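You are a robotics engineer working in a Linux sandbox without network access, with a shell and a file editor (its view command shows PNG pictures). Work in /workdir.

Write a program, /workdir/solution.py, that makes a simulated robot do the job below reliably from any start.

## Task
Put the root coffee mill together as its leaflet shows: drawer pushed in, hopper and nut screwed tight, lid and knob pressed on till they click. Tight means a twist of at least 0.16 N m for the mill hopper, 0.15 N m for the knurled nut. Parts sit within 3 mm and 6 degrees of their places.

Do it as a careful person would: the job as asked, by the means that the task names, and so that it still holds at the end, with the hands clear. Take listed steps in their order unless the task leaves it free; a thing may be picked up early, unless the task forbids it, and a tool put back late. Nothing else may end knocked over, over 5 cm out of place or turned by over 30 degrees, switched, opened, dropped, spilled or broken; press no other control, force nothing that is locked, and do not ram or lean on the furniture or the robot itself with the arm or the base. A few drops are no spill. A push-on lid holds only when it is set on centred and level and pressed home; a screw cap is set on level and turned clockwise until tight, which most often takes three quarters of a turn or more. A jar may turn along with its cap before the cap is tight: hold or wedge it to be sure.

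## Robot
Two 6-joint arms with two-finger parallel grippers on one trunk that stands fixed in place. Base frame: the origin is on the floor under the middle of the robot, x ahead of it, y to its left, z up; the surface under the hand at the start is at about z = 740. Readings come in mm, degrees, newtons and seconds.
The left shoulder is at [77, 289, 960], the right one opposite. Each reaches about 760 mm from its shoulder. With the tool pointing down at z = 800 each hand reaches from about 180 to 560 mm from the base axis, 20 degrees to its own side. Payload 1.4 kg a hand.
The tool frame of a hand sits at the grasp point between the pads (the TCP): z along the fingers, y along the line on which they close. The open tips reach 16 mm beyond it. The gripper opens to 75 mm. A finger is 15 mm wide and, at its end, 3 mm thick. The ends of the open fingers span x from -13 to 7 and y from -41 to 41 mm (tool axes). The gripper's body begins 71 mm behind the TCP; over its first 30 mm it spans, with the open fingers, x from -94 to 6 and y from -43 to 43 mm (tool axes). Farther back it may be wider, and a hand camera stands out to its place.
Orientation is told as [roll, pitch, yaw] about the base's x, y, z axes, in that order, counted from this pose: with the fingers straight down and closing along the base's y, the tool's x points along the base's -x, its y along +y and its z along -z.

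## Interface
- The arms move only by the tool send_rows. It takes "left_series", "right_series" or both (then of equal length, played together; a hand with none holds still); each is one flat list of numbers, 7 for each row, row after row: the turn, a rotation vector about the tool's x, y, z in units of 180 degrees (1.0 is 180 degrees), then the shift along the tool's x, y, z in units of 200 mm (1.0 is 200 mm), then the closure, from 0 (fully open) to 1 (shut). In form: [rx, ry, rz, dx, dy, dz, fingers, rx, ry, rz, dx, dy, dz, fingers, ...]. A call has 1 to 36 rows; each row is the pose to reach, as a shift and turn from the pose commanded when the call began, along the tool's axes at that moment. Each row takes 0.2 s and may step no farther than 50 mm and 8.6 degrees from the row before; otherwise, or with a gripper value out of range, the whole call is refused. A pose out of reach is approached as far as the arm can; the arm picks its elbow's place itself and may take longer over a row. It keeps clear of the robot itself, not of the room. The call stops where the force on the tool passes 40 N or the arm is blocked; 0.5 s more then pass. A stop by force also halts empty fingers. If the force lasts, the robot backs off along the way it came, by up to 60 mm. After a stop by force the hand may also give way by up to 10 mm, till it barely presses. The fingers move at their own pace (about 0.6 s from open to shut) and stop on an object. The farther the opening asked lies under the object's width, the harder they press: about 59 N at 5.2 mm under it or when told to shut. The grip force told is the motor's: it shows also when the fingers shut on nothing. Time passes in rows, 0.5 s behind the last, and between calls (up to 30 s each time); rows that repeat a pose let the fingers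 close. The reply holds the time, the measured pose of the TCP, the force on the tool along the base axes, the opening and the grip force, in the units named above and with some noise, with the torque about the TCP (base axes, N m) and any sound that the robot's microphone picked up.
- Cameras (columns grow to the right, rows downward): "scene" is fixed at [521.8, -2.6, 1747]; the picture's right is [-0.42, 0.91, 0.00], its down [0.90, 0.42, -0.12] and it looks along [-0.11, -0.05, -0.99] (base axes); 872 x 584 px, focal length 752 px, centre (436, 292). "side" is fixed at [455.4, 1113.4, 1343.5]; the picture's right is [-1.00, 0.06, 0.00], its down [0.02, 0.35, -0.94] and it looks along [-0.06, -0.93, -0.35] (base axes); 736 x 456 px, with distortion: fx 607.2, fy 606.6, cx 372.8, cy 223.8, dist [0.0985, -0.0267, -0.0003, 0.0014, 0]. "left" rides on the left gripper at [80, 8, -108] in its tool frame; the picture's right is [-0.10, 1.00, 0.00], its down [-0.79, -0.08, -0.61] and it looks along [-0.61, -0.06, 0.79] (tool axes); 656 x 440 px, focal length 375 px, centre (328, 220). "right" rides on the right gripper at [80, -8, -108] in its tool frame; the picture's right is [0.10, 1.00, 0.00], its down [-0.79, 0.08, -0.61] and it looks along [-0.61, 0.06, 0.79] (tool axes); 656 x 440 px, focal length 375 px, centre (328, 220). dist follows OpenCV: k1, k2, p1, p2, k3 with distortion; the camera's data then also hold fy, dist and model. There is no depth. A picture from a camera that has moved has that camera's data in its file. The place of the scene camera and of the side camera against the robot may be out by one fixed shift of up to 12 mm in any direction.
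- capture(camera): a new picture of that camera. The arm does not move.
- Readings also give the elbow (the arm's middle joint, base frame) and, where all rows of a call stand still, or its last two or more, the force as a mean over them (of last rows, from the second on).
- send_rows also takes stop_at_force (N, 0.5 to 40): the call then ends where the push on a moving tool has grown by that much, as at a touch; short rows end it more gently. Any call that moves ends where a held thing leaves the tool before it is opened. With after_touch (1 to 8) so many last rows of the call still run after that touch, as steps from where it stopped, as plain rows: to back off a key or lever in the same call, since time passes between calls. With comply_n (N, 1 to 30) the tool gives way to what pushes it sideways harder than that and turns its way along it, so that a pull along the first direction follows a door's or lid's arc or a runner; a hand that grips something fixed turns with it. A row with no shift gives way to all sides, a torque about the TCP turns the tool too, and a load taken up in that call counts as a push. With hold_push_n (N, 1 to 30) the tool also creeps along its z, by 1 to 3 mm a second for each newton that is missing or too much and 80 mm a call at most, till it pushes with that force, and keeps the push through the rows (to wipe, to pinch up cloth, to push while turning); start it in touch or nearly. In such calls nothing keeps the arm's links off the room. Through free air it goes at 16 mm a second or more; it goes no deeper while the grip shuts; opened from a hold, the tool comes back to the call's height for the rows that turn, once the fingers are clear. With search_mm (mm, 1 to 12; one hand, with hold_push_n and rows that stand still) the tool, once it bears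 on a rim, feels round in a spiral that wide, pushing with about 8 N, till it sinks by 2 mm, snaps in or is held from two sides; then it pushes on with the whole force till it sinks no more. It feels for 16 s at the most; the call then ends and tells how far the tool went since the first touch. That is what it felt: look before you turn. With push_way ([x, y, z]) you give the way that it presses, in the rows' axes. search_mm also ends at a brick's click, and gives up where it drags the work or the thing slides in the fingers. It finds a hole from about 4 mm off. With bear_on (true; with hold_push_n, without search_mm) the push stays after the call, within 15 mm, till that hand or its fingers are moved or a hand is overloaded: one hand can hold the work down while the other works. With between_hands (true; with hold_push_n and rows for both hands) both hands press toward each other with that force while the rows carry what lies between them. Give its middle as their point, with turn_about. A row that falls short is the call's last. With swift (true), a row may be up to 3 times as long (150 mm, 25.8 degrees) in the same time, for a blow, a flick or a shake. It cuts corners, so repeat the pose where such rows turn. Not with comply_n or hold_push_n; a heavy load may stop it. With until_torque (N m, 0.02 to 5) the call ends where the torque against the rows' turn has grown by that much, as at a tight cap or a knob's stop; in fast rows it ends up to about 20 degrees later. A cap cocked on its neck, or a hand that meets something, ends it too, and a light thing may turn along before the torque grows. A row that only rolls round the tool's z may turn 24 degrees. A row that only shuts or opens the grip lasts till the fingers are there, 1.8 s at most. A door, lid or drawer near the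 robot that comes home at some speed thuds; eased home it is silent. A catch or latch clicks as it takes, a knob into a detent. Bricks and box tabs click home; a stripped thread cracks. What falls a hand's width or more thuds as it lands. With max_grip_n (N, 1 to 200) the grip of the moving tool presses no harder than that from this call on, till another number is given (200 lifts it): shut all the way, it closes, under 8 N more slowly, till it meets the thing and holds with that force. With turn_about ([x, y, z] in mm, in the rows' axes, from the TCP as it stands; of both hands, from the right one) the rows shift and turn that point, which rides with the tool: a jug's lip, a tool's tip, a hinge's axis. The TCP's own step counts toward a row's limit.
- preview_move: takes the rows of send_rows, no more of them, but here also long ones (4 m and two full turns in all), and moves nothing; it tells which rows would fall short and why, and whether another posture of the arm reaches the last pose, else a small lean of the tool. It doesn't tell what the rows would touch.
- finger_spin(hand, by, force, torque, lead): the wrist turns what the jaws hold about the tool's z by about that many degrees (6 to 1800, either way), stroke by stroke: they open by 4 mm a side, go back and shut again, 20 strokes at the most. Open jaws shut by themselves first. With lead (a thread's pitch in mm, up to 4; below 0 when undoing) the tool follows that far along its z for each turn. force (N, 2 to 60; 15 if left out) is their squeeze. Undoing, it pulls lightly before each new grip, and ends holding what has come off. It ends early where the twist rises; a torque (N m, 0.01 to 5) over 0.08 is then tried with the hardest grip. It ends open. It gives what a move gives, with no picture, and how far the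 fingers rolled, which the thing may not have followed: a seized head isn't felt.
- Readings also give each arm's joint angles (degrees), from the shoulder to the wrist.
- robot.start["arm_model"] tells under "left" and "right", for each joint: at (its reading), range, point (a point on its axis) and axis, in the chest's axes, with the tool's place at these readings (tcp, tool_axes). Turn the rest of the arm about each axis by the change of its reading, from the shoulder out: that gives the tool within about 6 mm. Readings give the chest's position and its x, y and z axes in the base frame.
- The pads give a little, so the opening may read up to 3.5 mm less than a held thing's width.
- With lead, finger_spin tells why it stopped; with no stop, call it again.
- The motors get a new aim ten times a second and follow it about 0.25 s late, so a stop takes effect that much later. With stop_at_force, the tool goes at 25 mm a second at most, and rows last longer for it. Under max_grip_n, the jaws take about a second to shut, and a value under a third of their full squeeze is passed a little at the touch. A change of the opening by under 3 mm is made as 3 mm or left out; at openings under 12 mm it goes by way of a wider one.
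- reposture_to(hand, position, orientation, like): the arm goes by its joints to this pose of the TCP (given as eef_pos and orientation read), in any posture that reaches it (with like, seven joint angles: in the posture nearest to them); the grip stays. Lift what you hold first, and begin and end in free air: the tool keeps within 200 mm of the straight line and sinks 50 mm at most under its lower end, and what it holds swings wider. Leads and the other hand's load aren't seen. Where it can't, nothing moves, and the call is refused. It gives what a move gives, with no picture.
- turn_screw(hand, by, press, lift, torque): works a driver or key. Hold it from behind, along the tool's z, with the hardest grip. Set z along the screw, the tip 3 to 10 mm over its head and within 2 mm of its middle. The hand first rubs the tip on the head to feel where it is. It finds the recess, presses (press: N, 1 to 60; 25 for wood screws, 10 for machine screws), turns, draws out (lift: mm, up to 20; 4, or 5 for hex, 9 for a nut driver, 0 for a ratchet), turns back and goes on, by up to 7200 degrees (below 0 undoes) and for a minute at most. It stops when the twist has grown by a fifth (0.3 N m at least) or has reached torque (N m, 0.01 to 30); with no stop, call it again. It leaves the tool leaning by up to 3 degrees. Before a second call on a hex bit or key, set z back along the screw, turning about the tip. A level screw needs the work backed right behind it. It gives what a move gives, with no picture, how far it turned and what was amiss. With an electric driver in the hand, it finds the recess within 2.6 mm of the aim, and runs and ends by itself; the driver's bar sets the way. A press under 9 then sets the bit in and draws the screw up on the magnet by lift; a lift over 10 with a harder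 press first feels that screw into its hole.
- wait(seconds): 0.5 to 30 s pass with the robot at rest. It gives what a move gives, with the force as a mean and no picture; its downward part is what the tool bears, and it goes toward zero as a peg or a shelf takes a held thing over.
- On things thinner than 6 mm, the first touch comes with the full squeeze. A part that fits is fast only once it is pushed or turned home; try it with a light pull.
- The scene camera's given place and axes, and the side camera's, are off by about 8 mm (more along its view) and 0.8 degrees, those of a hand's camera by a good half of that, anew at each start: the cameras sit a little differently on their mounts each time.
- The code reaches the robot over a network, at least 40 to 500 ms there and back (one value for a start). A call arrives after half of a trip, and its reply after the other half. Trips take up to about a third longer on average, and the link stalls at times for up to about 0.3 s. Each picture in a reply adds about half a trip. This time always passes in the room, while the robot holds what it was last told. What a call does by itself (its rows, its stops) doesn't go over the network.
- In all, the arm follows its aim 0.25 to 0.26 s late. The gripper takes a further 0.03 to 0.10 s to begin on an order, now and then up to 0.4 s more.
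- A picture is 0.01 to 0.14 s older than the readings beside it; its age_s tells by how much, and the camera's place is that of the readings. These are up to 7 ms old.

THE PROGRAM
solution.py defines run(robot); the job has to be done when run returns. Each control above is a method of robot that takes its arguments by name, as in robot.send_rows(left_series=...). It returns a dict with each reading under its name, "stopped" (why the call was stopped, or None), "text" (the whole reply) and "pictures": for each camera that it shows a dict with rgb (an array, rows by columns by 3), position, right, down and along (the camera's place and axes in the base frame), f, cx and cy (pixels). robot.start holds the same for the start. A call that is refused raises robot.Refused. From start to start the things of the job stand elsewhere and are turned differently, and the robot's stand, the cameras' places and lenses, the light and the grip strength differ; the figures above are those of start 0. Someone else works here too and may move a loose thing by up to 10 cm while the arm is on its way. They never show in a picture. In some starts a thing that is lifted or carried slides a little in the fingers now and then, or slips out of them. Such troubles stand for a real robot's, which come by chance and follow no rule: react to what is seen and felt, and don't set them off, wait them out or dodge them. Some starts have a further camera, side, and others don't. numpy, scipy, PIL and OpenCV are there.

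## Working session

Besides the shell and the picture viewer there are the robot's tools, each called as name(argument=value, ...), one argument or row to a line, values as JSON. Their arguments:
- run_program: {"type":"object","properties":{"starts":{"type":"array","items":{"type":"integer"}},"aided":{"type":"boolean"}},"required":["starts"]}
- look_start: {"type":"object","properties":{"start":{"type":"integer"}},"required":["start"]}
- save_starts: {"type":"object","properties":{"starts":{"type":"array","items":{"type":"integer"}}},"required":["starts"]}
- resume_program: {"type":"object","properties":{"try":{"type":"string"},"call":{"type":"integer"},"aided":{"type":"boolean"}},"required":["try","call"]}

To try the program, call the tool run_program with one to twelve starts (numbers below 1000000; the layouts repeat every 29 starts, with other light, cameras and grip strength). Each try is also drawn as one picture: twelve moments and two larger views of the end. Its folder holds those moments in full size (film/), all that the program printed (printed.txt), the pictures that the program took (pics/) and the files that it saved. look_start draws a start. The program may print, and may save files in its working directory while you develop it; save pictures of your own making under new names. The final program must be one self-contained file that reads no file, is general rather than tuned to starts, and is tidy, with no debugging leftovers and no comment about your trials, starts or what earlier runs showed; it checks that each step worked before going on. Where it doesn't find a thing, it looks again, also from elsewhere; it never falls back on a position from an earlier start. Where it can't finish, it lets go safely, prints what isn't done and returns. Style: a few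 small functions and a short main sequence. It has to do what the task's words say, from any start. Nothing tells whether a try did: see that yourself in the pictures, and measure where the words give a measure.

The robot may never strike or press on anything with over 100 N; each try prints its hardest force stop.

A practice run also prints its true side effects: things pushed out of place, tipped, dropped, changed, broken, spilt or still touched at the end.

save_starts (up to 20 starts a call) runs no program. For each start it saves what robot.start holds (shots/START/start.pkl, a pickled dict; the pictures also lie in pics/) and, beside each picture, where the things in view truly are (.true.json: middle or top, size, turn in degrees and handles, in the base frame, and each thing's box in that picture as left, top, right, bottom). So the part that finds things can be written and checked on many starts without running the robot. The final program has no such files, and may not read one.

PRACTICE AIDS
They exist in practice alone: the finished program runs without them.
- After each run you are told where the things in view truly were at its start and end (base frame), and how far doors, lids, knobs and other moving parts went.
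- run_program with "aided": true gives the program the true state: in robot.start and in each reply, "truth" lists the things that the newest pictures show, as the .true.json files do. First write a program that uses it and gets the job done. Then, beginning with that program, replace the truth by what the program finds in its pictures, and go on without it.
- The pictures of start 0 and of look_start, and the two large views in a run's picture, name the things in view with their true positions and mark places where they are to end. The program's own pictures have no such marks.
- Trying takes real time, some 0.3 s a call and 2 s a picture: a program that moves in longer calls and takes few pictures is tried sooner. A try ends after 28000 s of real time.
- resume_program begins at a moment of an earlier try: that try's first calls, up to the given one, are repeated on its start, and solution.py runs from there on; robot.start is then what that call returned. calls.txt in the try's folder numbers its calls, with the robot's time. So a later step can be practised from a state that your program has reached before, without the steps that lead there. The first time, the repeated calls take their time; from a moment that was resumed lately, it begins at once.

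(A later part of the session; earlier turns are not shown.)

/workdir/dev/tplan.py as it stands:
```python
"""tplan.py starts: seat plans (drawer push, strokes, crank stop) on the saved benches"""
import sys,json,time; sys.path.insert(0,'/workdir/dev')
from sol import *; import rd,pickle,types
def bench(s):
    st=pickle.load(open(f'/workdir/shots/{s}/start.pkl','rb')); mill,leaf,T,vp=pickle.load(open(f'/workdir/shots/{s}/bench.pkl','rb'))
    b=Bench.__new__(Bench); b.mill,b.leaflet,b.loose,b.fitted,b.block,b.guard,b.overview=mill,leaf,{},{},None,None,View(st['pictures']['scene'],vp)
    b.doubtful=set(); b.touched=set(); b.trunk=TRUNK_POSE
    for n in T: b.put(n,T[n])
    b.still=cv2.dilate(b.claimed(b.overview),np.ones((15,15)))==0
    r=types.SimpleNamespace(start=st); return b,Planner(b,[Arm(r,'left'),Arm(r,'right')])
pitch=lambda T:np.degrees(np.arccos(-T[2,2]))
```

```bash
cd /workdir; wc -l src/*.py; cat src/6_plan.py
```

```text
   139 src/1_geometry.py
   212 src/2_shapes.py
   260 src/3_vision.py
   244 src/4_arm.py
   281 src/5_bench.py
   457 src/6_plan.py
   392 src/7_hands.py
   396 src/8_job.py
  2381 total


# ---------------------------------------------------------------- choosing grips and ways

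# Leans of the hand as (pitch about its closing line, tilt of that line).
LEANS = np.array([(pitch, 0) for pitch in np.arange(-30, 61, 7.5)])
FINE_LEANS = np.array([(pitch, tilt) for pitch in np.arange(-35, 63, 2.5) for tilt in (-12, 0, 12)])
HOOK_LEANS = np.array([(pitch, tilt) for pitch in np.arange(-30, 63, 2.5) for tilt in range(-36, 37, 12)])
TIPPINGS = np.array([spin('x', roll) @ spin('y', dip) for roll in range(-45, 46, 15) for dip in range(-115, 116, 5)])
RELEASES = (-64, 66, 18), (-54, 60, 9), (-36, 60, 1), (-26, 46, 1), (-16, 36, 1)    # the hand's pitch from, to; fall
TOPPLING = {'lid': 76, 'burr': 52, 'spacer': 52, 'nut': 48, 'drawer': 45, 'hopper': 40}    # tilts from which parts fall upright
CAPS, FIRST_STROKE = ('hopper', 'nut'), 45
DRAWER_GRIP_STOP = shift(29, 0, 1.8)    # this far from its home the fingers have to let the drawer go
ARRIVAL = {'spindle': 100, 'knob': 194}    # heights at which parts arrive over their homes, if not over the spindle
OVER_SPINDLE = 184
FINGERTIP = shift(-8, 0, 13)
IN_THE_WAY, DETOUR = 8.0, 2.5
WARINESS = {'trunk': 12, 'leaflet': -5}    # more or less room than usual


@dataclass(frozen=True)
class Hold:
    """Where the fingertips take a part: height over its base, width there, place along its x, and headings."""
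    tip: float
    width: float
    x: float = 0.0
    headings: tuple = (0,)
    fits: bool = True    # whether the part can be fitted with this hold, or only moved
    cost: float = 0.0
    aside: float = 0.0    # how far one finger sweeps the part to the hand's middle

    @property
    def opening(self):
        return self.width and min(self.width + 14 + 2 * abs(self.aside), 75)

    def tools(self, leans):
        """TCP poses in the part's frame, for each lean toward each heading."""
        pitch, tilt = np.repeat(leans, len(self.headings), 0).T
        tip = self.tip + self.width / 2 * abs(np.sin(np.radians(tilt)))
        corner = np.where(pitch < -10, -8.5, 6), 0, np.where(pitch < -10, 13.5, 16)
        ahead = np.where(pitch < -10, -3, 5 - pitch / 9)
        ahead -= (self.tip < 12) * np.clip(pitch / 5 - 7.5, 0, 2)    # or flat fingers squeeze a low part away
        return (shift(self.x, 0, tip) @ spin('z', np.tile(self.headings, len(leans))) @ shift(y=self.aside)
                @ spin('x', tilt) @ shift(-ahead) @ spin('y', -pitch) @ DOWN @ inv(shift(*corner)))


HOLDS = {'drawer': [Hold(10, 58, 28.7, (180,)), Hold(10, 58, 28.7, cost=2), Hold(25.5, 6, 28.7, (90, 270)),
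                    Hold(18, 4, -47, (90, 270), False), Hold(16, 50, -33, (0, 180), False)],
         'spindle': [Hold(55, 12)],
         'burr': [Hold(7, 38), Hold(2.5, 38, fits=False, cost=-1)],
         'hopper': [Hold(22, 58), Hold(35, 58, fits=False)],
         'lid': [Hold(10.5, 26)],
         'spacer': [Hold(1.5, 22)],
         'crank': [Hold(1, 20, 0, (0, 180)), Hold(9.5, 6, 65.5, (90, 270), False)],
         'nut': [Hold(3.5, 25), Hold(1.5, 25, fits=False, cost=-0.5)],
         'knob': [Hold(11, 24), Hold(7, 24, fits=False, cost=-1)]}
SWEEPS = {'burr': 11, 'lid': 17, 'spacer': 18, 'nut': 18, 'knob': 14}    # for parts in a tight corner
HOOKS = {'burr': 10, 'hopper': 42, 'lid': 14, 'spacer': 5.5}    # heights at which shut fingertips catch in a ring
WAISTS = {'drawer': slice(4), 'spindle': slice(2, 3), 'crank': slice(4, 5)}    # solids to take when they lie


def grips(name, pose, leans):
    """Holds with their TCP poses in the part's frame. A part that lies is taken across its level axes, or a bit askew."""
    if stands(pose):
        sweeps = [replace(HOLDS[name][0], fits=False, cost=9, aside=sign * SWEEPS[name])
                  for sign in (-1, 1) if name in SWEEPS]
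        return [(hold, hold.tools(leans)) for hold in HOLDS[name] + sweeps]
    found, waist = [], SHAPES[name][WAISTS.get(name, slice(None))]
    on_its_head = name not in KEYED and tilt_of(pose) > 165
    for skew, axis in product((0,) if on_its_head else (0, 22, 45, 67, 90), (1, 2)):
        frame = inv(pose) @ upright(*apply(pose, [middle_of(waist)])[0, :2], yaw=bearing(pose[:3, axis]) - 90)
        _, across, up = apply(inv(frame), corners_of(waist)).T
        stout = skew < 30 or np.ptp(apply(inv(frame @ spin('z', skew)), corners_of(waist))[:, 1]) < np.ptp(across) + 7
        if stout and abs(pose[2, axis]) < 0.35 and np.ptp(corners_of(SHAPES[name])[:, axis]) < 62:
            headings = tuple(range(0, 360, 15) if on_its_head else {-skew, skew, 180 - skew, 180 + skew})
            tip = max(up.mean() - 6, up.max() - 25, 1.5)
            hold = Hold(tip, np.ptp(across), 0, headings, name == 'spindle' and not skew, min(skew / 3, 14 + skew / 30))
            found.append((hold, frame @ hold.tools(leans[leans[:, 1] == 0])))
    return found


def twins(name, step=15):
    """The turns that leave a standing part as it was."""
    return yaws(None if name in KEYED else 360, step)


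@dataclass
class Carry:
    """A way to take a part and put it down: the TCP pose in the part's frame, and the part's goal."""
    cost: float = np.inf
    name: str = ''
    arm: Arm = None
    hold: Hold = None
    tool: np.ndarray = None
    goal: np.ndarray = None
    fits: bool = False    # whether the goal is on the mill


@dataclass
class Stroke:
    """A way to turn a cap: the TCP pose in the frame of its home where a stroke begins, and the angle."""
    cost: float
    arm: Arm
    tool: np.ndarray
    angle: float
    stop: np.ndarray = None    # the other hand's TCP pose, if it has to stop the crank


def cheapest(options):
    return min(options, key=lambda option: option.cost, default=Carry())


class Planner:
    """Rates grips and ways by the arms' reach and the room around the hand."""

    def __init__(self, bench, arms):
        self.bench, self.arms = bench, arms

    def nearest_arm(self, place):
        return min(self.arms, key=lambda arm: norm(place[:2] - SHOULDER[arm.side][:2]))

    def room(self, arm, poses, hand, without=()):
        """Spare room between each thing and the hand with its TCP at these poses, and around the arm behind it."""
        limb = arm.limb_points(arm.joints_for(poses))
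        around = np.min([distance.min(-1) for _, distance in self.bench.distances(limb, without)], 0) - LIMB_RADIUS
        return {**self.bench.room(poses, hand, without), 'arm': np.where(around > 10, 60, around)}

    def rate(self, arm, poses, gap, way, without):
        """Cost of TCP poses and of a straight way from them."""
        poses = np.array([shift(*share * np.array(way)) @ poses for share in np.linspace(0, 1, int(norm(way) / 45) + 2)])
        q = arm.joints_for(poses)
        reach, q = arm.room_to_limits(q).min(0), q[0]
        cost = ((q[..., 4] / 70) ** 2 + (q[..., 5] / 110) ** 2 + 4 * np.maximum(1 - reach / 24, 0) ** 2
                + np.maximum(80 - q[..., 2], 0) / 40 + arm.reluctance(poses[0]) + np.where(reach < 3, np.inf, 0))
        for thing, room in self.room(arm, poses[:, reach >= 3], hand_points(gap, arm.mount), without).items():
            room = room.min(0) - WARINESS.get(thing, 0)
            cramped = 2 * np.maximum(1 - room / 8, 0) ** 2
            if thing in self.bench.loose and thing != 'spindle':
                cost[reach >= 3] += np.where(room < 0, IN_THE_WAY, cramped)
            else:
                cramped *= (room < 0) | (thing not in self.bench.fitted)
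                cost[reach >= 3] += np.where(room < -8, np.inf, cramped + 1.5 * np.maximum(-2 - room, 0) ** 2)
        return cost

    def rate_held(self, name, arm, hold, poses, way=(0, 0, 3)):
        """Cost of holding a part with the TCP at these poses; a steep hand sees and works best."""
        pitch, tilt = np.degrees(np.arcsin(np.clip([-poses[..., 2, 0], poses[..., 2, 1]], -1, 1)))
        return self.rate(arm, poses, hold.opening, way, [name]) + (pitch / 35) ** 2 + (pitch < -1) + (tilt / 24) ** 2

    def seats(self, name):
        """Poses in which a part can be fitted, and the way to where it arrives."""
        home = self.bench.home(name)
        if name == 'drawer':
            return (home @ DRAWER_GRIP_STOP)[None], 60 * home[:3, 0]
        way = (ARRIVAL.get(name, OVER_SPINDLE) + TABLE - home[2, 3]) * UP
        return home @ (yaws(360, 90) if name == 'crank' else twins(name)), way

    def rate_seating(self, name, arm, hold, tools):
        """For each grip, the cost of its best seat and that seat. A cap is turned at once."""
        seats, way = self.seats(name)
        cost = self.rate_held(name, arm, hold, seats @ tools[:, None], way)
        cost = np.mean([np.roll(cost, turn, 1) for turn in range(FIRST_STROKE // 15 + 1 if name in CAPS else 1)], 0)
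        return cost.min(1), seats[cost.argmin(1)]

    def seatings(self, name):
        """For each arm and hold that can fit a standing part: the TCP poses in its frame, and their costs."""
        options = [(arm, hold, hold.tools(LEANS)) for arm in self.arms for hold in HOLDS[name] if hold.fits]
        return [(arm, hold, tools, self.rate_seating(name, arm, hold, tools)[0] + hold.cost) for arm, hold, tools in options]

    def after_detour(self, name):
        """About what fitting a part costs if it is first set down at a handy place."""
        return min(cost.min() for *_, cost in self.seatings(name)) + 2 * DETOUR

    def takings(self, name, leans, step=15):
        """For each arm and hold, the TCP poses in the part's frame that can take it, and their costs."""
        pose = self.bench.loose[name]
        turns = twins(name, step) if stands(pose) else np.eye(4)[None]
        way = (22 if name == 'spindle' and stands(pose) else 3) * UP
        least = np.inf
        for (hold, tools), arm in product(grips(name, pose, leans), self.arms):
            if hold.cost > 8 and least < hold.cost + 3:
                break
            cost = np.vstack([self.rate_held(name, arm, hold, pose @ turns @ some[:, None], way)
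                              for some in np.array_split(tools, len(tools) // 20 + 1)])
            cost += hold.cost + 15 * abs((pose @ tools)[:, 2, 1:2])
            order, least = np.argsort(cost.min(1))[:np.isfinite(cost.min(1)).sum()], min(least, cost.min())
            if len(order):
                yield arm, hold, (turns[cost.argmin(1)] @ tools)[order], cost.min(1)[order]

    def least_taking(self, name, loose, fitted, *fineness):
        """The cost of the best grip on a part if the parts stood like this."""
        bench = copy(self.bench)
        bench.loose, bench.fitted = loose, fitted
        return min((cost[0] for *_, cost in Planner(bench, self.arms).takings(name, *fineness)), default=np.inf)

    def direct(self, name):
        """The best carry from the table to the seat."""
        best = Carry()
        for arm, hold, tools, taking in self.takings(name, LEANS):
            if hold.fits:
                seating, seats = self.rate_seating(name, arm, hold, tools)
                k = np.argmin(taking + seating)
                best = cheapest([best, Carry(taking[k] + seating[k], name, arm, hold, tools[k], seats[k], True)])
        return best

    def free_spots(self, name, keep_free):
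        """Bare places on the table for a part, the handiest first, each with a cost for lying near an edge."""
        bench, shape = self.bench, SHAPES[name]
        size = norm(corners_of(shape) - middle_of(shape), axis=1).max()
        spots, bare, inland = bench.bare_spots()
        around = spots[:, None] + circle(size, 5, count=8)[:, :3]
        room = np.min([distance.min(1) for _, distance in bench.distances(around, [name])], 0)
        free = norm(spots[:, None, :2] - keep_free[:, :2], axis=2).min(1, initial=1e3)
        margin = 8 if stands(bench.loose[name]) else 28
        good = (bare > size + margin) & (room > margin + 8) & (free > size + 15)
        spots, risks = spots[good], np.interp(inland[good], (40, 130), (3.5, 0))
        reach = np.min([norm(spots[:, :2] - SHOULDER[arm.side][:2], axis=1) for arm in self.arms], 0)
        order = np.argsort(abs(reach - 380) + 0.5 * norm(spots - bench.loose[name][:3, 3], axis=1) + 20 * risks)
        return [(spots[k], risks[k]) for k in order[::len(order) // 50 + 1]]

    def rate_later(self, name, poses, seatings):
        """Cost of the way to the seat from where a part would stand, turned in each of the yaws."""
        costs = [self.rate_held(name, arm, hold, poses @ tools[cost < 30, None], 3 * UP) + cost[cost < 30, None]
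                 for arm, hold, tools, cost in seatings]
        return np.vstack(costs).min(0 if name in KEYED else None, initial=30)

    def rate_lying(self, name, poses):
        """A guess of the work that is left with a part let go like this: it is best taken leaning toward its foot."""
        hands = shift_by(poses[..., :3, 3]) @ spin('z', bearing(poses[..., :2, 2])) @ spin('y', 30) @ DOWN
        reach, tilt = np.max([arm.room_to_limits(arm.joints_for(hands)) for arm in self.arms], 0), tilt_of(poses)
        lying = (tilt > TOPPLING.get(name, 25)) * (8 + np.clip(6 - reach / 5, 0, 10))
        return lying + np.interp(tilt, (0, 86, 98, 180), (0, 17, 32, 48))

    def tipped(self, name, arm, hold, tools):
        """For each grip, the turns in which the hand can let a part go, as it lies or nearer upright, and how far it falls."""
        pose = self.bench.loose[name]
        if stands(pose):
            return np.tile(np.eye(4), (len(tools), 1, 1, 1)), np.zeros((len(tools), 1))
        turns = TIPPINGS @ (spin('z', 90 - bearing((pose @ tools)[:, :2, 1])) @ pose)[:, None]
        hands = resting(SHAPES[name], (0, 0), turns) @ tools[:, None]
        pitch = np.degrees(np.arctan2(-hands[..., 2, 0], -hands[..., 2, 2]))
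        falls = np.maximum(3 - table_room(hands, hand_points(hold.opening, arm.mount)), 0) * (tilt_of(TIPPINGS) > 1)
        cost = tilt_of(turns) + np.degrees(np.arcsin(abs(TIPPINGS[:, 2, 1]))) / 2 + falls / 2
        picks = [(cost + 999 * ((pitch < low) | (pitch > high) | (falls > most))).argmin(1) for low, high, most in RELEASES]
        picks = np.c_[(np.full(len(tools), tilt_of(TIPPINGS).argmin()), *picks * (name != 'spindle'))]
        return tuple(options[np.arange(len(tools))[:, None], picks] for options in (turns, falls))

    def aside(self, name, keep_free):
        """The best carry to a bare spot, counting the later way from there to the seat."""
        shape, lies, best, takings = SHAPES[name], not stands(self.bench.loose[name]), Carry(), []
        for arm, hold, tools, cost in self.takings(name, FINE_LEANS, 4):
            some = slice(None, None, len(tools) // 16 + 1) if lies else slice(12)
            takings.append((arm, hold, tools[some], cost[some], *self.tipped(name, arm, hold, tools[some])))
        seatings = [] if lies else self.seatings(name)
        for count, (spot, risk) in enumerate(self.free_spots(name, keep_free) if takings else ()):
            later = 0 if lies else self.rate_later(name, resting(shape, spot, yaws()), seatings)
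            for arm, hold, tools, taking, turns, falls in takings:
                goals = shift(z=falls[..., None]) @ resting(shape, spot, yaws() @ turns[:, :, None])
                cost = (taking[:, None, None] + self.rate_held(name, arm, hold, goals @ tools[:, None, None])
                        + DETOUR + risk + later + lies * self.rate_lying(name, goals) + falls[..., None] / 6)
                k = np.unravel_index(cost.argmin(), cost.shape)
                best = cheapest([best, Carry(cost[k], name, arm, hold, tools[k[0]], goals[k])])
            if count > 10 and best.cost < count:
                break
        cornered = best.cost > (12 if self.arms[0].trunk_overlap(self.bench.loose[name]) else 35)
        return cheapest([best, *self.drags(name)]) if cornered and name in HOOKS and not lies else best

    def drags(self, name):
        """Ways to draw a ring out of a corner, with the shut fingertips in its hole."""
        bench, pose, hold = self.bench, self.bench.loose[name], Hold(HOOKS[name], 0)
        every = np.vstack(twins(name, 4) @ hold.tools(HOOK_LEANS)[:, None])
        for arm in self.arms:
            cost = np.hstack([self.rate_held(name, arm, hold, pose @ some) for some in np.array_split(every, 20)])
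            tools = every[cost.argsort()[:30]]
            for way in circle(50, 0, count=16)[:, :3]:
                cost, goal = self.rate_held(name, arm, hold, pose @ tools, way), shift_by(way) @ pose
                swept = apply(shift_by(np.outer((0.5, 1), way)) @ pose, corners_of(SHAPES[name]))
                if cost.min() < 60 and all(room.min() > 2 for _, room in bench.distances(swept, [name])):
                    later = self.least_taking(name, {**bench.loose, name: goal}, bench.fitted, FINE_LEANS, 8)
                    yield Carry(cost.min() + min(later, 40) + 4 * DETOUR, name, arm, hold, tools[cost.argmin()], goal)

    def blockers(self, carry):
        """The loose parts in the way of a carry, and the points near the table that it needs free."""
        bench, hand = self.bench, hand_points(carry.hold.opening, carry.arm.mount)
        way = self.seats(carry.name)[1] if carry.fits else 3 * UP
        poses = np.array([bench.loose[carry.name], carry.goal, shift(*way / 2) @ carry.goal, shift(*way) @ carry.goal])
        room, points = bench.room(poses @ carry.tool, hand), np.vstack(apply(poses @ carry.tool, hand[0]))
        return {thing for thing in bench.loose if room[thing].min() < 0}, points[points[:, 2] < TABLE + 60]

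    def hemmed_in(self, name):
        """Whether a loose part will be hard to take once the mill is built up, and harder than now."""
        bench, earlier = self.bench, list(HOMES)[:min(list(HOMES).index(name), 6)]
        later = {name: bench.loose[name]}, {thing: bench.home(thing) for thing in earlier}
        now = {thing: bench.loose[thing] for thing in (name, 'spindle')}, bench.fitted
        if name == 'spindle' or name in bench.doubtful or self.least_taking(name, *later, LEANS) < 7:
            return False
        later, now = (self.least_taking(name, *parts, FINE_LEANS, 4) for parts in (later, now))
        return later > max(now + 1, 7)

    def next_carry(self, name):
        """What to move next so that a part gets to its seat: the part itself, or what is in its way."""
        bench, keep_free = self.bench, np.zeros((0, 3))
        if name == 'drawer':
            keep_free = apply(bench.mill, [(x, y, 12) for x in range(55, 170, 10) for y in range(-30, 31, 10)])
        in_front = {thing for thing, room in bench.distances(keep_free) if thing in bench.loose and (room < 8).any()}
        early = next(filter(self.hemmed_in, list(bench.loose)), None) if name == 'spindle' else None
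        carry, waiting = self.aside(early, keep_free) if early else self.direct(name), [early or name]
        if carry.cost > self.after_detour(name) and not early and not (name == 'spindle' and stands(bench.loose[name])):
            carry = cheapest([carry, self.aside(name, keep_free)])
        while carry.cost < np.inf:
            blockers, points = self.blockers(carry)
            blockers = (blockers | (in_front if carry.fits else set())) - {'spindle', *waiting}
            if not blockers:
                return carry
            waiting.append(min(blockers))
            keep_free = np.vstack([keep_free, points])
            carry = self.aside(waiting[-1], keep_free)
        raise Trouble(f'there is no way to take the {waiting[-1]}')

    def regrip(self, name):
        """The best way to take hold of a part again that sits on the mill."""
        pose = self.bench.fitted[name]
        goals, hold = upright(*pose[:3, 3], yaw_of(pose)) @ twins(name), HOLDS[name][0]
        tools, options = hold.tools(LEANS), []
        for arm in self.arms:
            cost = self.rate_held(name, arm, hold, goals @ tools[:, None], 25 * UP)
            tool, goal = np.unravel_index(cost.argmin(), cost.shape)
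            options.append(Carry(cost.min(), name, arm, hold, tools[tool], goals[goal], True))
        if cheapest(options).cost == np.inf:
            raise Trouble(f'there is no way to take the {name} again')
        return cheapest(options)

    def drawer_push(self):
        """The arm and the TCP pose with which open fingers touch the shut drawer: its front, or sideways its knob."""
        mill = self.bench.mill
        pitch, turn = (grid.ravel() for grid in np.meshgrid(range(30, 61, 5), (0, -15, 15)))
        tools, extra = [upright(50.5, 0, 30, 180 + turn) @ spin('y', -pitch) @ DOWN @ inv(FINGERTIP)], [abs(turn) / 5]
        for sign in (-1, 1):
            pitch = np.arange(0, 41, 5)
            hand = spin('z', 90 * sign) @ spin('y', -pitch) @ DOWN @ shift(5, -20.5 * sign, -1)
            tools.append(shift(67.5, 0, 29) @ spin('y', 13) @ hand)
            extra.append(2 + pitch / 20)
        tools, extra = mill @ np.vstack(tools), np.hstack(extra)
        cost = np.array([self.rate(arm, tools, 30, 45 * mill[:3, 0], ['drawer']) + extra for arm in self.arms])
        if cost.min() == np.inf:
            raise Trouble('there is no way to push the drawer')
        arm, tool = np.unravel_index(cost.argmin(), cost.shape)
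        return self.arms[arm], tools[tool]

    def rate_turning(self, name):
        """TCP poses in the frame of a cap's home by lean and heading, and their cost for each arm."""
        hold = HOLDS[name][0]
        tools = yaws() @ hold.tools(LEANS[LEANS[:, 0] >= 0])[:, None]
        poses = self.bench.home(name) @ tools
        return tools, np.array([self.rate_held(name, arm, hold, poses, 20 * UP) for arm in self.arms])

    def widest_stroke(self, tools, cost, stop=None):
        steps = np.arange(2, 9)
        along = np.array([np.roll(cost, step, -1) for step in range(steps[-1] + 1)])
        total = np.array([(along[:step + 1].mean(0) + along[:step + 1].max(0)) / 2 + 30 / step for step in steps])
        step, arm, lean, heading = np.unravel_index(total.argmin(), total.shape)
        return Stroke(total.min(), self.arms[arm], tools[lean, heading], 15 * steps[step], stop)

    def stroke(self, name):
        stroke = self.widest_stroke(*self.rate_turning(name))
        if stroke.cost == np.inf:
            raise Trouble(f'there is no way to turn the {name}')
        return stroke

    def crank_stop(self):
        """A stroke for the nut with the other hand's shut fingers in the crank's way, but not in the camera's."""
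        bench, (tools, turning) = self.bench, self.rate_turning('nut')
        place, turn, pitch = (grid.ravel() for grid in np.meshgrid(range(0, 360, 12), (-25, 0, 25), (60, 72, 84)))
        places = upright(*bench.fitted['crank'][:3, 3], yaw_of(bench.fitted['crank']) + place)
        stops = [places @ upright(60, aside, 13, 180 + turn) @ spin('y', -pitch) @ DOWN for aside in (10, -20)]
        costs = np.array([self.rate(arm, stops[0], 0, 30 * UP, ['crank']) + abs(turn) / 15 for arm in self.arms])
        costs[:, abs(wrap(place + 9)) < 30] = np.inf
        points, needed = hand_points(HOLDS['nut'][0].opening, self.arms[0].mount)
        sight = line(points[-1], (0, 0, 10), 20)[:, :3]
        points, needed = apply(bench.home('nut') @ tools, np.vstack([points, sight])), np.r_[needed, 0 * sight[:, 0]]
        best = Stroke(np.inf, None, None, 0)
        for other, stop in np.argwhere(costs < 7):
            local = np.vstack([apply(inv(poses[stop]), points.reshape(-1, 3)) for poses in stops])
            distance = np.min([solid.distance(local) for solid in SHUT_HAND], 0).reshape(2, *points.shape[:3])
            room = (distance - needed).min((0, 3))
            cost = turning + costs[other, stop] + np.where(room < 8, np.inf, 4 * np.maximum(1 - room / 26, 0))
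            cost[other] = np.inf
            best = cheapest([best, self.widest_stroke(tools, cost, stops[0][stop])])
        if best.cost == np.inf:
            raise Trouble('there is no way to hold the crank')
        return best

    def handy_crank_direction(self):
        """The direction of the crank, from the leaflet's, in which the knob is best pressed on."""
        bench, crank, costs = self.bench, self.bench.fitted['crank'], {}
        for angle in range(-180, 180, 15):
            bench.fitted['crank'] = bench.about_axis(angle) @ bench.mill @ HOMES['crank']
            costs[angle] = min(self.direct('knob').cost, self.after_detour('knob')) + abs(angle) / 150
        bench.fitted['crank'] = crank
        return min(costs, key=costs.get)

    def headroom(self, arm, pose, least):
        """How high the hand has to be over a pose to stay well clear of the mill from there on up."""
        heights, bench = least + np.arange(0, 120, 10), self.bench
        room = bench.room(shift(z=heights) @ pose, hand_points(arm.gap, arm.mount))
        cramped = np.min([room[thing] for thing in ('mill', *bench.fitted)], 0) < 12
        return heights[cramped].max(initial=least - 10) + 10

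    def route(self, arm, goal, load):
        """Joint path up, across and down to a pose, as low as leaves room for an arm that trails below it."""
        hand, ends, best = hand_points(arm.gap, arm.mount, load), (arm.pose, goal), (-np.inf, None)
        for level, elbow in product(max(end[2, 3] for end in ends) + np.arange(0, 281, 20), (38, 0)):
            up, down = (arm.raised(end, np.linspace(0, level - end[2, 3], 6), elbow) for end in ends)
            path = np.vstack([up[1:-1], np.linspace(up[-1], down[-1], 30), down[-2::-1]])
            poses = arm.pose_at(np.vstack([arm.q, path]))
            gone = np.r_[0, np.cumsum(step_sizes(poses) @ (1, 2))]
            ramps = 0.12 * np.array([gone, gone[-1] - gone])
            poses[5:-5, 2, 3] -= np.minimum(ramps.min(0), 18)[5:-5]
            room = np.min([*self.room(arm, poses, hand).values(), apply(poses, hand[0])[..., 2].min(1) - TABLE - 20], 0)
            wanted = np.minimum((room[[0, -1], None] + ramps).min(0), 18)
            best = max(best, ((room - wanted).min(), path), key=first)
            if best[0] > -2:
                break
        return best[1]

    def stopovers(self, arm, goal, load):
        """Low poses on the way to a goal, before and behind the mill, so that a load is high up only near it."""
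        poses = arm.pose_at(np.linspace(arm.q, arm.joints_for(goal), 30))
        poses = shift(z=TABLE + 50 - apply(poses, load)[..., 2].min(1)) @ poses
        room = self.room(arm, poses, hand_points(arm.gap, arm.mount, load))
        at_mill = np.min([room[thing] for thing in ('mill', *self.bench.fitted)], 0) < 35
        free = (np.min([*room.values()], 0) > 22) & (arm.room_to_limits(arm.joints_for(poses)) > 5)
        stops = []
        for way in (slice(None), slice(None, None, -1)) if at_mill.any() else ():
            low = poses[way][free[way] & (np.cumsum(at_mill[way]) == 0)]
            stops += [pose for pose in low[-1:] if norm((pose - poses[way][0])[:2, 3]) > 50]
        return stops

    def viewpoint(self, arm, target, distance, without=(), side=0):
        """The steepest pose from which the hand camera has a free view of a point, turned by about side."""
        heading = bearing(target - SHOULDER[arm.side])
        turn, pitch, far = (grid.ravel() for grid in np.meshgrid(range(-60, 61, 15), range(-20, 60, 5), (1, 1.3, 1.6)))
        poses = spin('z', heading + turn) @ spin('y', -pitch) @ DOWN
        aimed = apply(poses @ arm.mount, far[:, None, None] * distance * np.array([0, -0.2, 1]))[:, 0]
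        poses = shift_by(target - aimed) @ poses
        room = np.min([*self.room(arm, poses, hand_points(arm.gap, arm.mount)).values()], 0)
        q = arm.joints_for(poses)
        good = (room > 22) & (arm.room_to_limits(q) > 5) & (poses[:, 2, 3] > TABLE + 70)
        cost = abs(pitch) / 30 + abs(turn - side) / 30 + 2 * far + np.maximum(50 - q[:, 2], 0) / 15
        wary = 22 + 1.5 * np.sqrt(np.trace(arm.doubt_of(shift_by(target))[:3, :3]))
        cost += arm.reluctance(poses) + 10 * np.maximum(1 - room / wary, 0)
        around = target + circle(15, 0, count=8)[:, :3]
        covered = [hidden(around, eye, self.bench.things(without).values()).mean()
                   for eye in (poses[good] @ arm.mount)[:, :3, 3]]
        if not covered:
            raise OutOfReach(f'the {arm.side} hand cannot look there')
        return poses[good][np.argmin(cost[good] + 8 * np.array(covered))]
```

```bash
cd /workdir; cat /tmp/t208.py; cat dev/dry.py; grep "STEP\|CARRY\|TROUBLE\|EXAM\|INSPECT" runs/055_start208/dbg.txt | cut -c1-220
```

```text
import sys,time; sys.path.insert(0,'/workdir/dev'); import ck, numpy as np
from copy import copy
np.set_printoptions(precision=1,suppress=True)
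for run in ('055_start208','051_start179','050_start150','045_start63'):
    G,h=ck.get(run,1); b=h.bench; P=h.planner; name='nut'
    earlier=list(G['HOMES'])[:6]
    later={name:b.loose[name]},{t:b.home(t) for t in earlier}; now={t:b.loose[t] for t in (name,'spindle')},b.fitted
    print(run,(G['inv'](b.mill)@b.loose[name])[:2,3],b.doubtful,[round(P.least_taking(name,*p,G['FINE_LEANS'],4),1) for p in (later,now)],[a.errors for a in h.arms][1])
    for label,(lo,fi) in (('now',now),('later',later)):
        bb=copy(b); bb.loose,bb.fitted=lo,fi; Q=G['Planner'](bb,h.arms)
        for arm,hold,tools,cost in sorted(Q.takings(name,G['FINE_LEANS'],4),key=lambda t:t[3][0])[:3]:
            T=b.loose[name]@tools[:1]; r=Q.room(arm,T,G['hand_points'](hold.opening,arm.mount),[name])
            print('   ',label,arm.side,hold.tip,hold.aside,round(cost[0],1),'pitch',np.degrees(np.arcsin(-T[:,2,0])),'tilt',np.degrees(np.arcsin(T[:,2,1])),'q',arm.joints_for(T)[0],'reach',arm.room_to_limits(arm.joints_for(T)),{k:round(float(v[0]),1) for k,v in r.items() if v[0]<8})
"""dry.py starts: the planner alone through the whole job"""
from tplan import *
import os
pit=lambda T:np.degrees(np.arctan2(-T[2,0],-T[2,2]))
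for s in map(int,sys.argv[1:]):
    if not os.path.exists(f'/workdir/shots/{s}/bench.pkl'): continue
    b,P=bench(s); t0=time.time(); out=f'{s:2d} {b.mill[0,3]:.0f},{b.mill[1,3]:.0f},{yaw_of(b.mill):.0f}'; rnd=np.random.default_rng(s)
    for n in SHAPES:
        try:
            if n=='knob':
                d=P.handy_crank_direction(); out+=f' | dir {d}'; b.fitted['crank']=b.about_axis(d)@b.mill@HOMES['crank']
            for k in range(6):
                c=P.next_carry(n); e=min(c.arm.joints_for(p@c.tool)[2] for p in (b.loose[c.name],c.goal))
                if not c.fits or c.cost>8 or e<40 or n=='knob': out+=f' | {c.name[:4]}{"" if c.fits else "~"} {c.arm.side[0]}{pit(c.goal@c.tool):.0f} c{c.cost:.0f} e{e:.0f}'
                if not c.fits: b.put(c.name,c.goal)
                else: break
        except Trouble as e: out+=' | !!'+str(e)
        del b.loose[n]; b.fitted[n]=b.home(n) if n!='crank' else c.goal
        if n=='spindle': b.fitted[n]=b.fitted[n]@spin('z',rnd.uniform(0,90))
        try:
            if n=='drawer': P.drawer_push()
            if n=='hopper': P.stroke(n)
            if n=='nut': P.stroke(n); b.fitted['crank']=b.fitted['crank']@spin('z',-45); P.crank_stop()
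        except Trouble as e: out+=' | !!'+str(e)
    print(out,f'{time.time()-t0:.0f}s',flush=True)
[16] t=66 STEP slide_in drawer
[16] CARRY lid right pitch 5 5 cost 3.5 tip 10 ('aside', array([ 382.1, -142.2]), 0)
[33] CARRY drawer left pitch 30 30 cost 3.3 tip 10 SEAT
[84] t=275 STEP set_on spindle
[84] CARRY spindle right pitch 15 15 cost 0.9 tip 55 SEAT
[116] t=358 STEP set_on burr
[116] CARRY burr right pitch 23 23 cost 2.0 tip 7 SEAT
[144] t=430 STEP screw_hopper hopper
[144] CARRY hopper right pitch 53 53 cost 5.5 tip 22 SEAT
[237] t=726 STEP press_on lid
[237] CARRY lid right pitch 23 23 cost 1.0 tip 10 SEAT
[276] t=841 STEP set_on spacer
[276] CARRY spacer right pitch 23 23 cost 1.0 tip 2 SEAT
[309] t=926 STEP set_crank crank
[315] CARRY crank right pitch 23 23 cost 1.7 tip 1 SEAT
[346] t=1034 STEP screw_nut nut
[346] CARRY nut right pitch 33 33 cost 23.8 tip 4 sweep -18 ('aside', array([478.1, -22.2]), 0)
[359] TROUBLE the right hand is held up
[364] CARRY nut right pitch 33 33 cost 28.2 tip 4 ('aside', array([ 406.1, -142.2]), 0)
[378] TROUBLE the right hand is held up
[380] TROUBLE the right arm did not arrive: out of reach
[385] CARRY nut right pitch 33 33 cost 30.9 tip 4 ('aside', array([ 406.1, -142.2]), 0)
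[399] TROUBLE the right hand is held up
[405] CARRY nut right pitch 33 33 cost 34.4 tip 4 sweep -18 ('aside', array([ 454.1, -286.2]), 0)
[419] TROUBLE the right hand is held up
[424] CARRY nut right pitch 33 33 cost 38.2 tip 4 sweep -18 ('aside', array([ 454.1, -286.2]), 0)
[438] TROUBLE the right hand is held up
[438] t=1429 STEP let_go hands
```

```bash
cd /workdir; OMP_NUM_THREADS=1 timeout 500 python3 /tmp/t208.py 2>&1 | cut -c1-260; cat dev/tplan.py; cat dev/ck.py
```

```text
055_start208 [-42.  -86.3] set() [np.float64(7.1), np.float64(6.4)] [-1.1 -0.   0.9  2.2  1.9 -0.5 24.1 -3.2 -0.6]
    now right 1.5 0.0 6.4 pitch [19.5] tilt [-12.] q [ 22.8  72.2  40.6  41.4  -6.4 -20.9] reach [10.6] {'mill': 2.7}
    now right 3.5 0.0 6.7 pitch [19.5] tilt [-12.] q [ 22.8  72.1  40.5  41.7  -6.4 -20.9] reach [10.5] {'mill': 3.3}
    now left 3.5 0.0 66.6 pitch [53.2] tilt [-12.] q [-31.5  82.3  35.8   7.3 -19.3  -1.4] reach [5.] {'mill': -2.5, 'table': -7.5}
    later right 3.5 0.0 7.1 pitch [25.] tilt [0.] q [ 17.7  74.4  35.7  46.1  12.2 -32.3] reach [5.7] {'mill': -1.7}
    later right 1.5 0.0 11.9 pitch [25.] tilt [0.] q [ 17.7  74.6  35.8  45.8  12.2 -32.3] reach [5.8] {'mill': -3.7}
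    later left 3.5 0.0 66.6 pitch [53.2] tilt [-12.] q [-31.5  82.3  35.8   7.3 -19.3  -1.4] reach [5.] {'mill': -2.5, 'table': -7.5}
051_start179 [-44.1 -86.9] set() [np.float64(16.2), np.float64(14.8)] [ -1.3   0.6   0.3   2.1   2.2  -1.1  41.3 -17.3   1.8]
    now right 1.5 0.0 14.8 pitch [17.1] tilt [-12.] q [ 22.4  75.   34.6  46.3  -3.1 -31.8] reach [4.6] {'mill': -3.5}
    now right 3.5 0.0 15.3 pitch [17.1] tilt [-12.] q [ 22.4  74.9  34.4  46.6  -3.1 -31.8] reach [4.4] {'mill': -3.5}
    now right 3.5 18 20.4 pitch [14.7] tilt [-12.] q [ 24.4  75.2  33.6  49.4  -5.1 -29.8] reach [3.6] {'mill': -2.4}
    later right 3.5 0.0 16.2 pitch [31.7] tilt [12.] q [ 13.3  76.1  33.9  45.1  25.1 -26. ] reach [3.9] {'mill': -3.6}
    later right 3.5 -18 20.5 pitch [27.5] tilt [0.] q [ 15.8  75.5  34.   44.   12.6 -29.3] reach [4.] {'mill': -3.3, 'leaflet': 1.5}
    later right 1.5 0.0 25.2 pitch [27.5] tilt [0.] q [ 16.9  73.3  38.6  43.4  15.2 -35.9] reach [8.6] {'hopper': 4.9, 'mill': -5.3}
050_start150 [-43.8 -86.3] set() [np.float64(20.4), np.float64(9.9)] [-1.7  0.1  0.6  2.3  1.9 -1.3 18.7 -9.3  0.4]
    now right 3.5 0.0 9.9 pitch [19.5] tilt [-12.] q [ 22.4  71.9  41.1  41.   -4.5 -24.7] reach [11.1] {'mill': -2.6}
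    now right 1.5 0.0 18.6 pitch [17.1] tilt [-12.] q [ 22.3  74.7  35.6  45.6  -2.7 -32.1] reach [5.6] {'mill': -4.2}
    later right 3.5 -18 20.4 pitch [27.5] tilt [0.] q [ 15.8  75.5  34.3  43.8  13.  -29.6] reach [4.3] {'mill': -3.3, 'leaflet': 1.3}
    later right 3.5 0.0 20.4 pitch [31.7] tilt [12.] q [ 13.2  76.3  33.8  45.2  25.5 -26.4] reach [3.8] {'hopper': 7.7, 'mill': -4.2}
    later right 1.5 0.0 26.8 pitch [31.7] tilt [12.] q [ 13.2  76.5  33.9  44.9  25.5 -26.4] reach [3.9] {'hopper': 7.7, 'mill': -5.0}
045_start63 [-41.7 -83.5] set() [np.float64(10.9), np.float64(6.7)] [-0.5  0.1  0.2  2.8  1.9 -0.1 -0.2  9.8 -1.6]
    now right 1.5 0.0 6.7 pitch [19.5] tilt [-12.] q [ 22.8  72.3  40.7  41.6  -8.1 -17. ] reach [10.7] {'mill': 1.7}
    now right 3.5 0.0 6.8 pitch [19.5] tilt [-12.] q [ 22.8  72.1  40.5  41.9  -8.1 -17. ] reach [10.5] {'mill': 3.0}
    later right 3.5 0.0 10.9 pitch [25.] tilt [0.] q [ 17.5  72.9  39.   44.2  12.1 -32.4] reach [9.] {'hopper': 6.4, 'mill': -3.5}
    later right 1.5 0.0 11.1 pitch [25.] tilt [0.] q [ 17.5  73.   39.1  43.8  12.1 -32.4] reach [9.1] {'hopper': 6.4, 'mill': -3.7}
"""tplan.py starts: seat plans (drawer push, strokes, crank stop) on the saved benches"""
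import sys,json,time; sys.path.insert(0,'/workdir/dev')
from sol import *; import rd,pickle,types
def bench(s):
    st=pickle.load(open(f'/workdir/shots/{s}/start.pkl','rb')); mill,leaf,T,vp=pickle.load(open(f'/workdir/shots/{s}/bench.pkl','rb'))
    b=Bench.__new__(Bench); b.mill,b.leaflet,b.loose,b.fitted,b.block,b.guard,b.overview=mill,leaf,{},{},None,None,View(st['pictures']['scene'],vp)
    b.doubtful=set(); b.touched=set(); b.trunk=TRUNK_POSE
    for n in T: b.put(n,T[n])
    b.still=cv2.dilate(b.claimed(b.overview),np.ones((15,15)))==0
    r=types.SimpleNamespace(start=st); return b,Planner(b,[Arm(r,'left'),Arm(r,'right')])
pitch=lambda T:np.degrees(np.arccos(-T[2,2]))
"""ck.get(folder, tag) -> G, hands from a checkpoint with the current sol.py"""
import os,types,sys,glob
def get(folder,tag):
    os.makedirs('/tmp/fake',exist_ok=True); os.chdir('/tmp/fake')
    G={'__name__':'fake'}; exec(compile(open('/workdir/dev/sol.py').read(),'/workdir/dev/sol.py','exec'),G)
    H=dict(G); src=open('/workdir/dev/log.py').read(); H.update(_pk=__import__('pickle'),_H=[]); exec(src[src.index('def load('):],H)
    return G,H['load'](types.SimpleNamespace(start={}),folder,tag)
```

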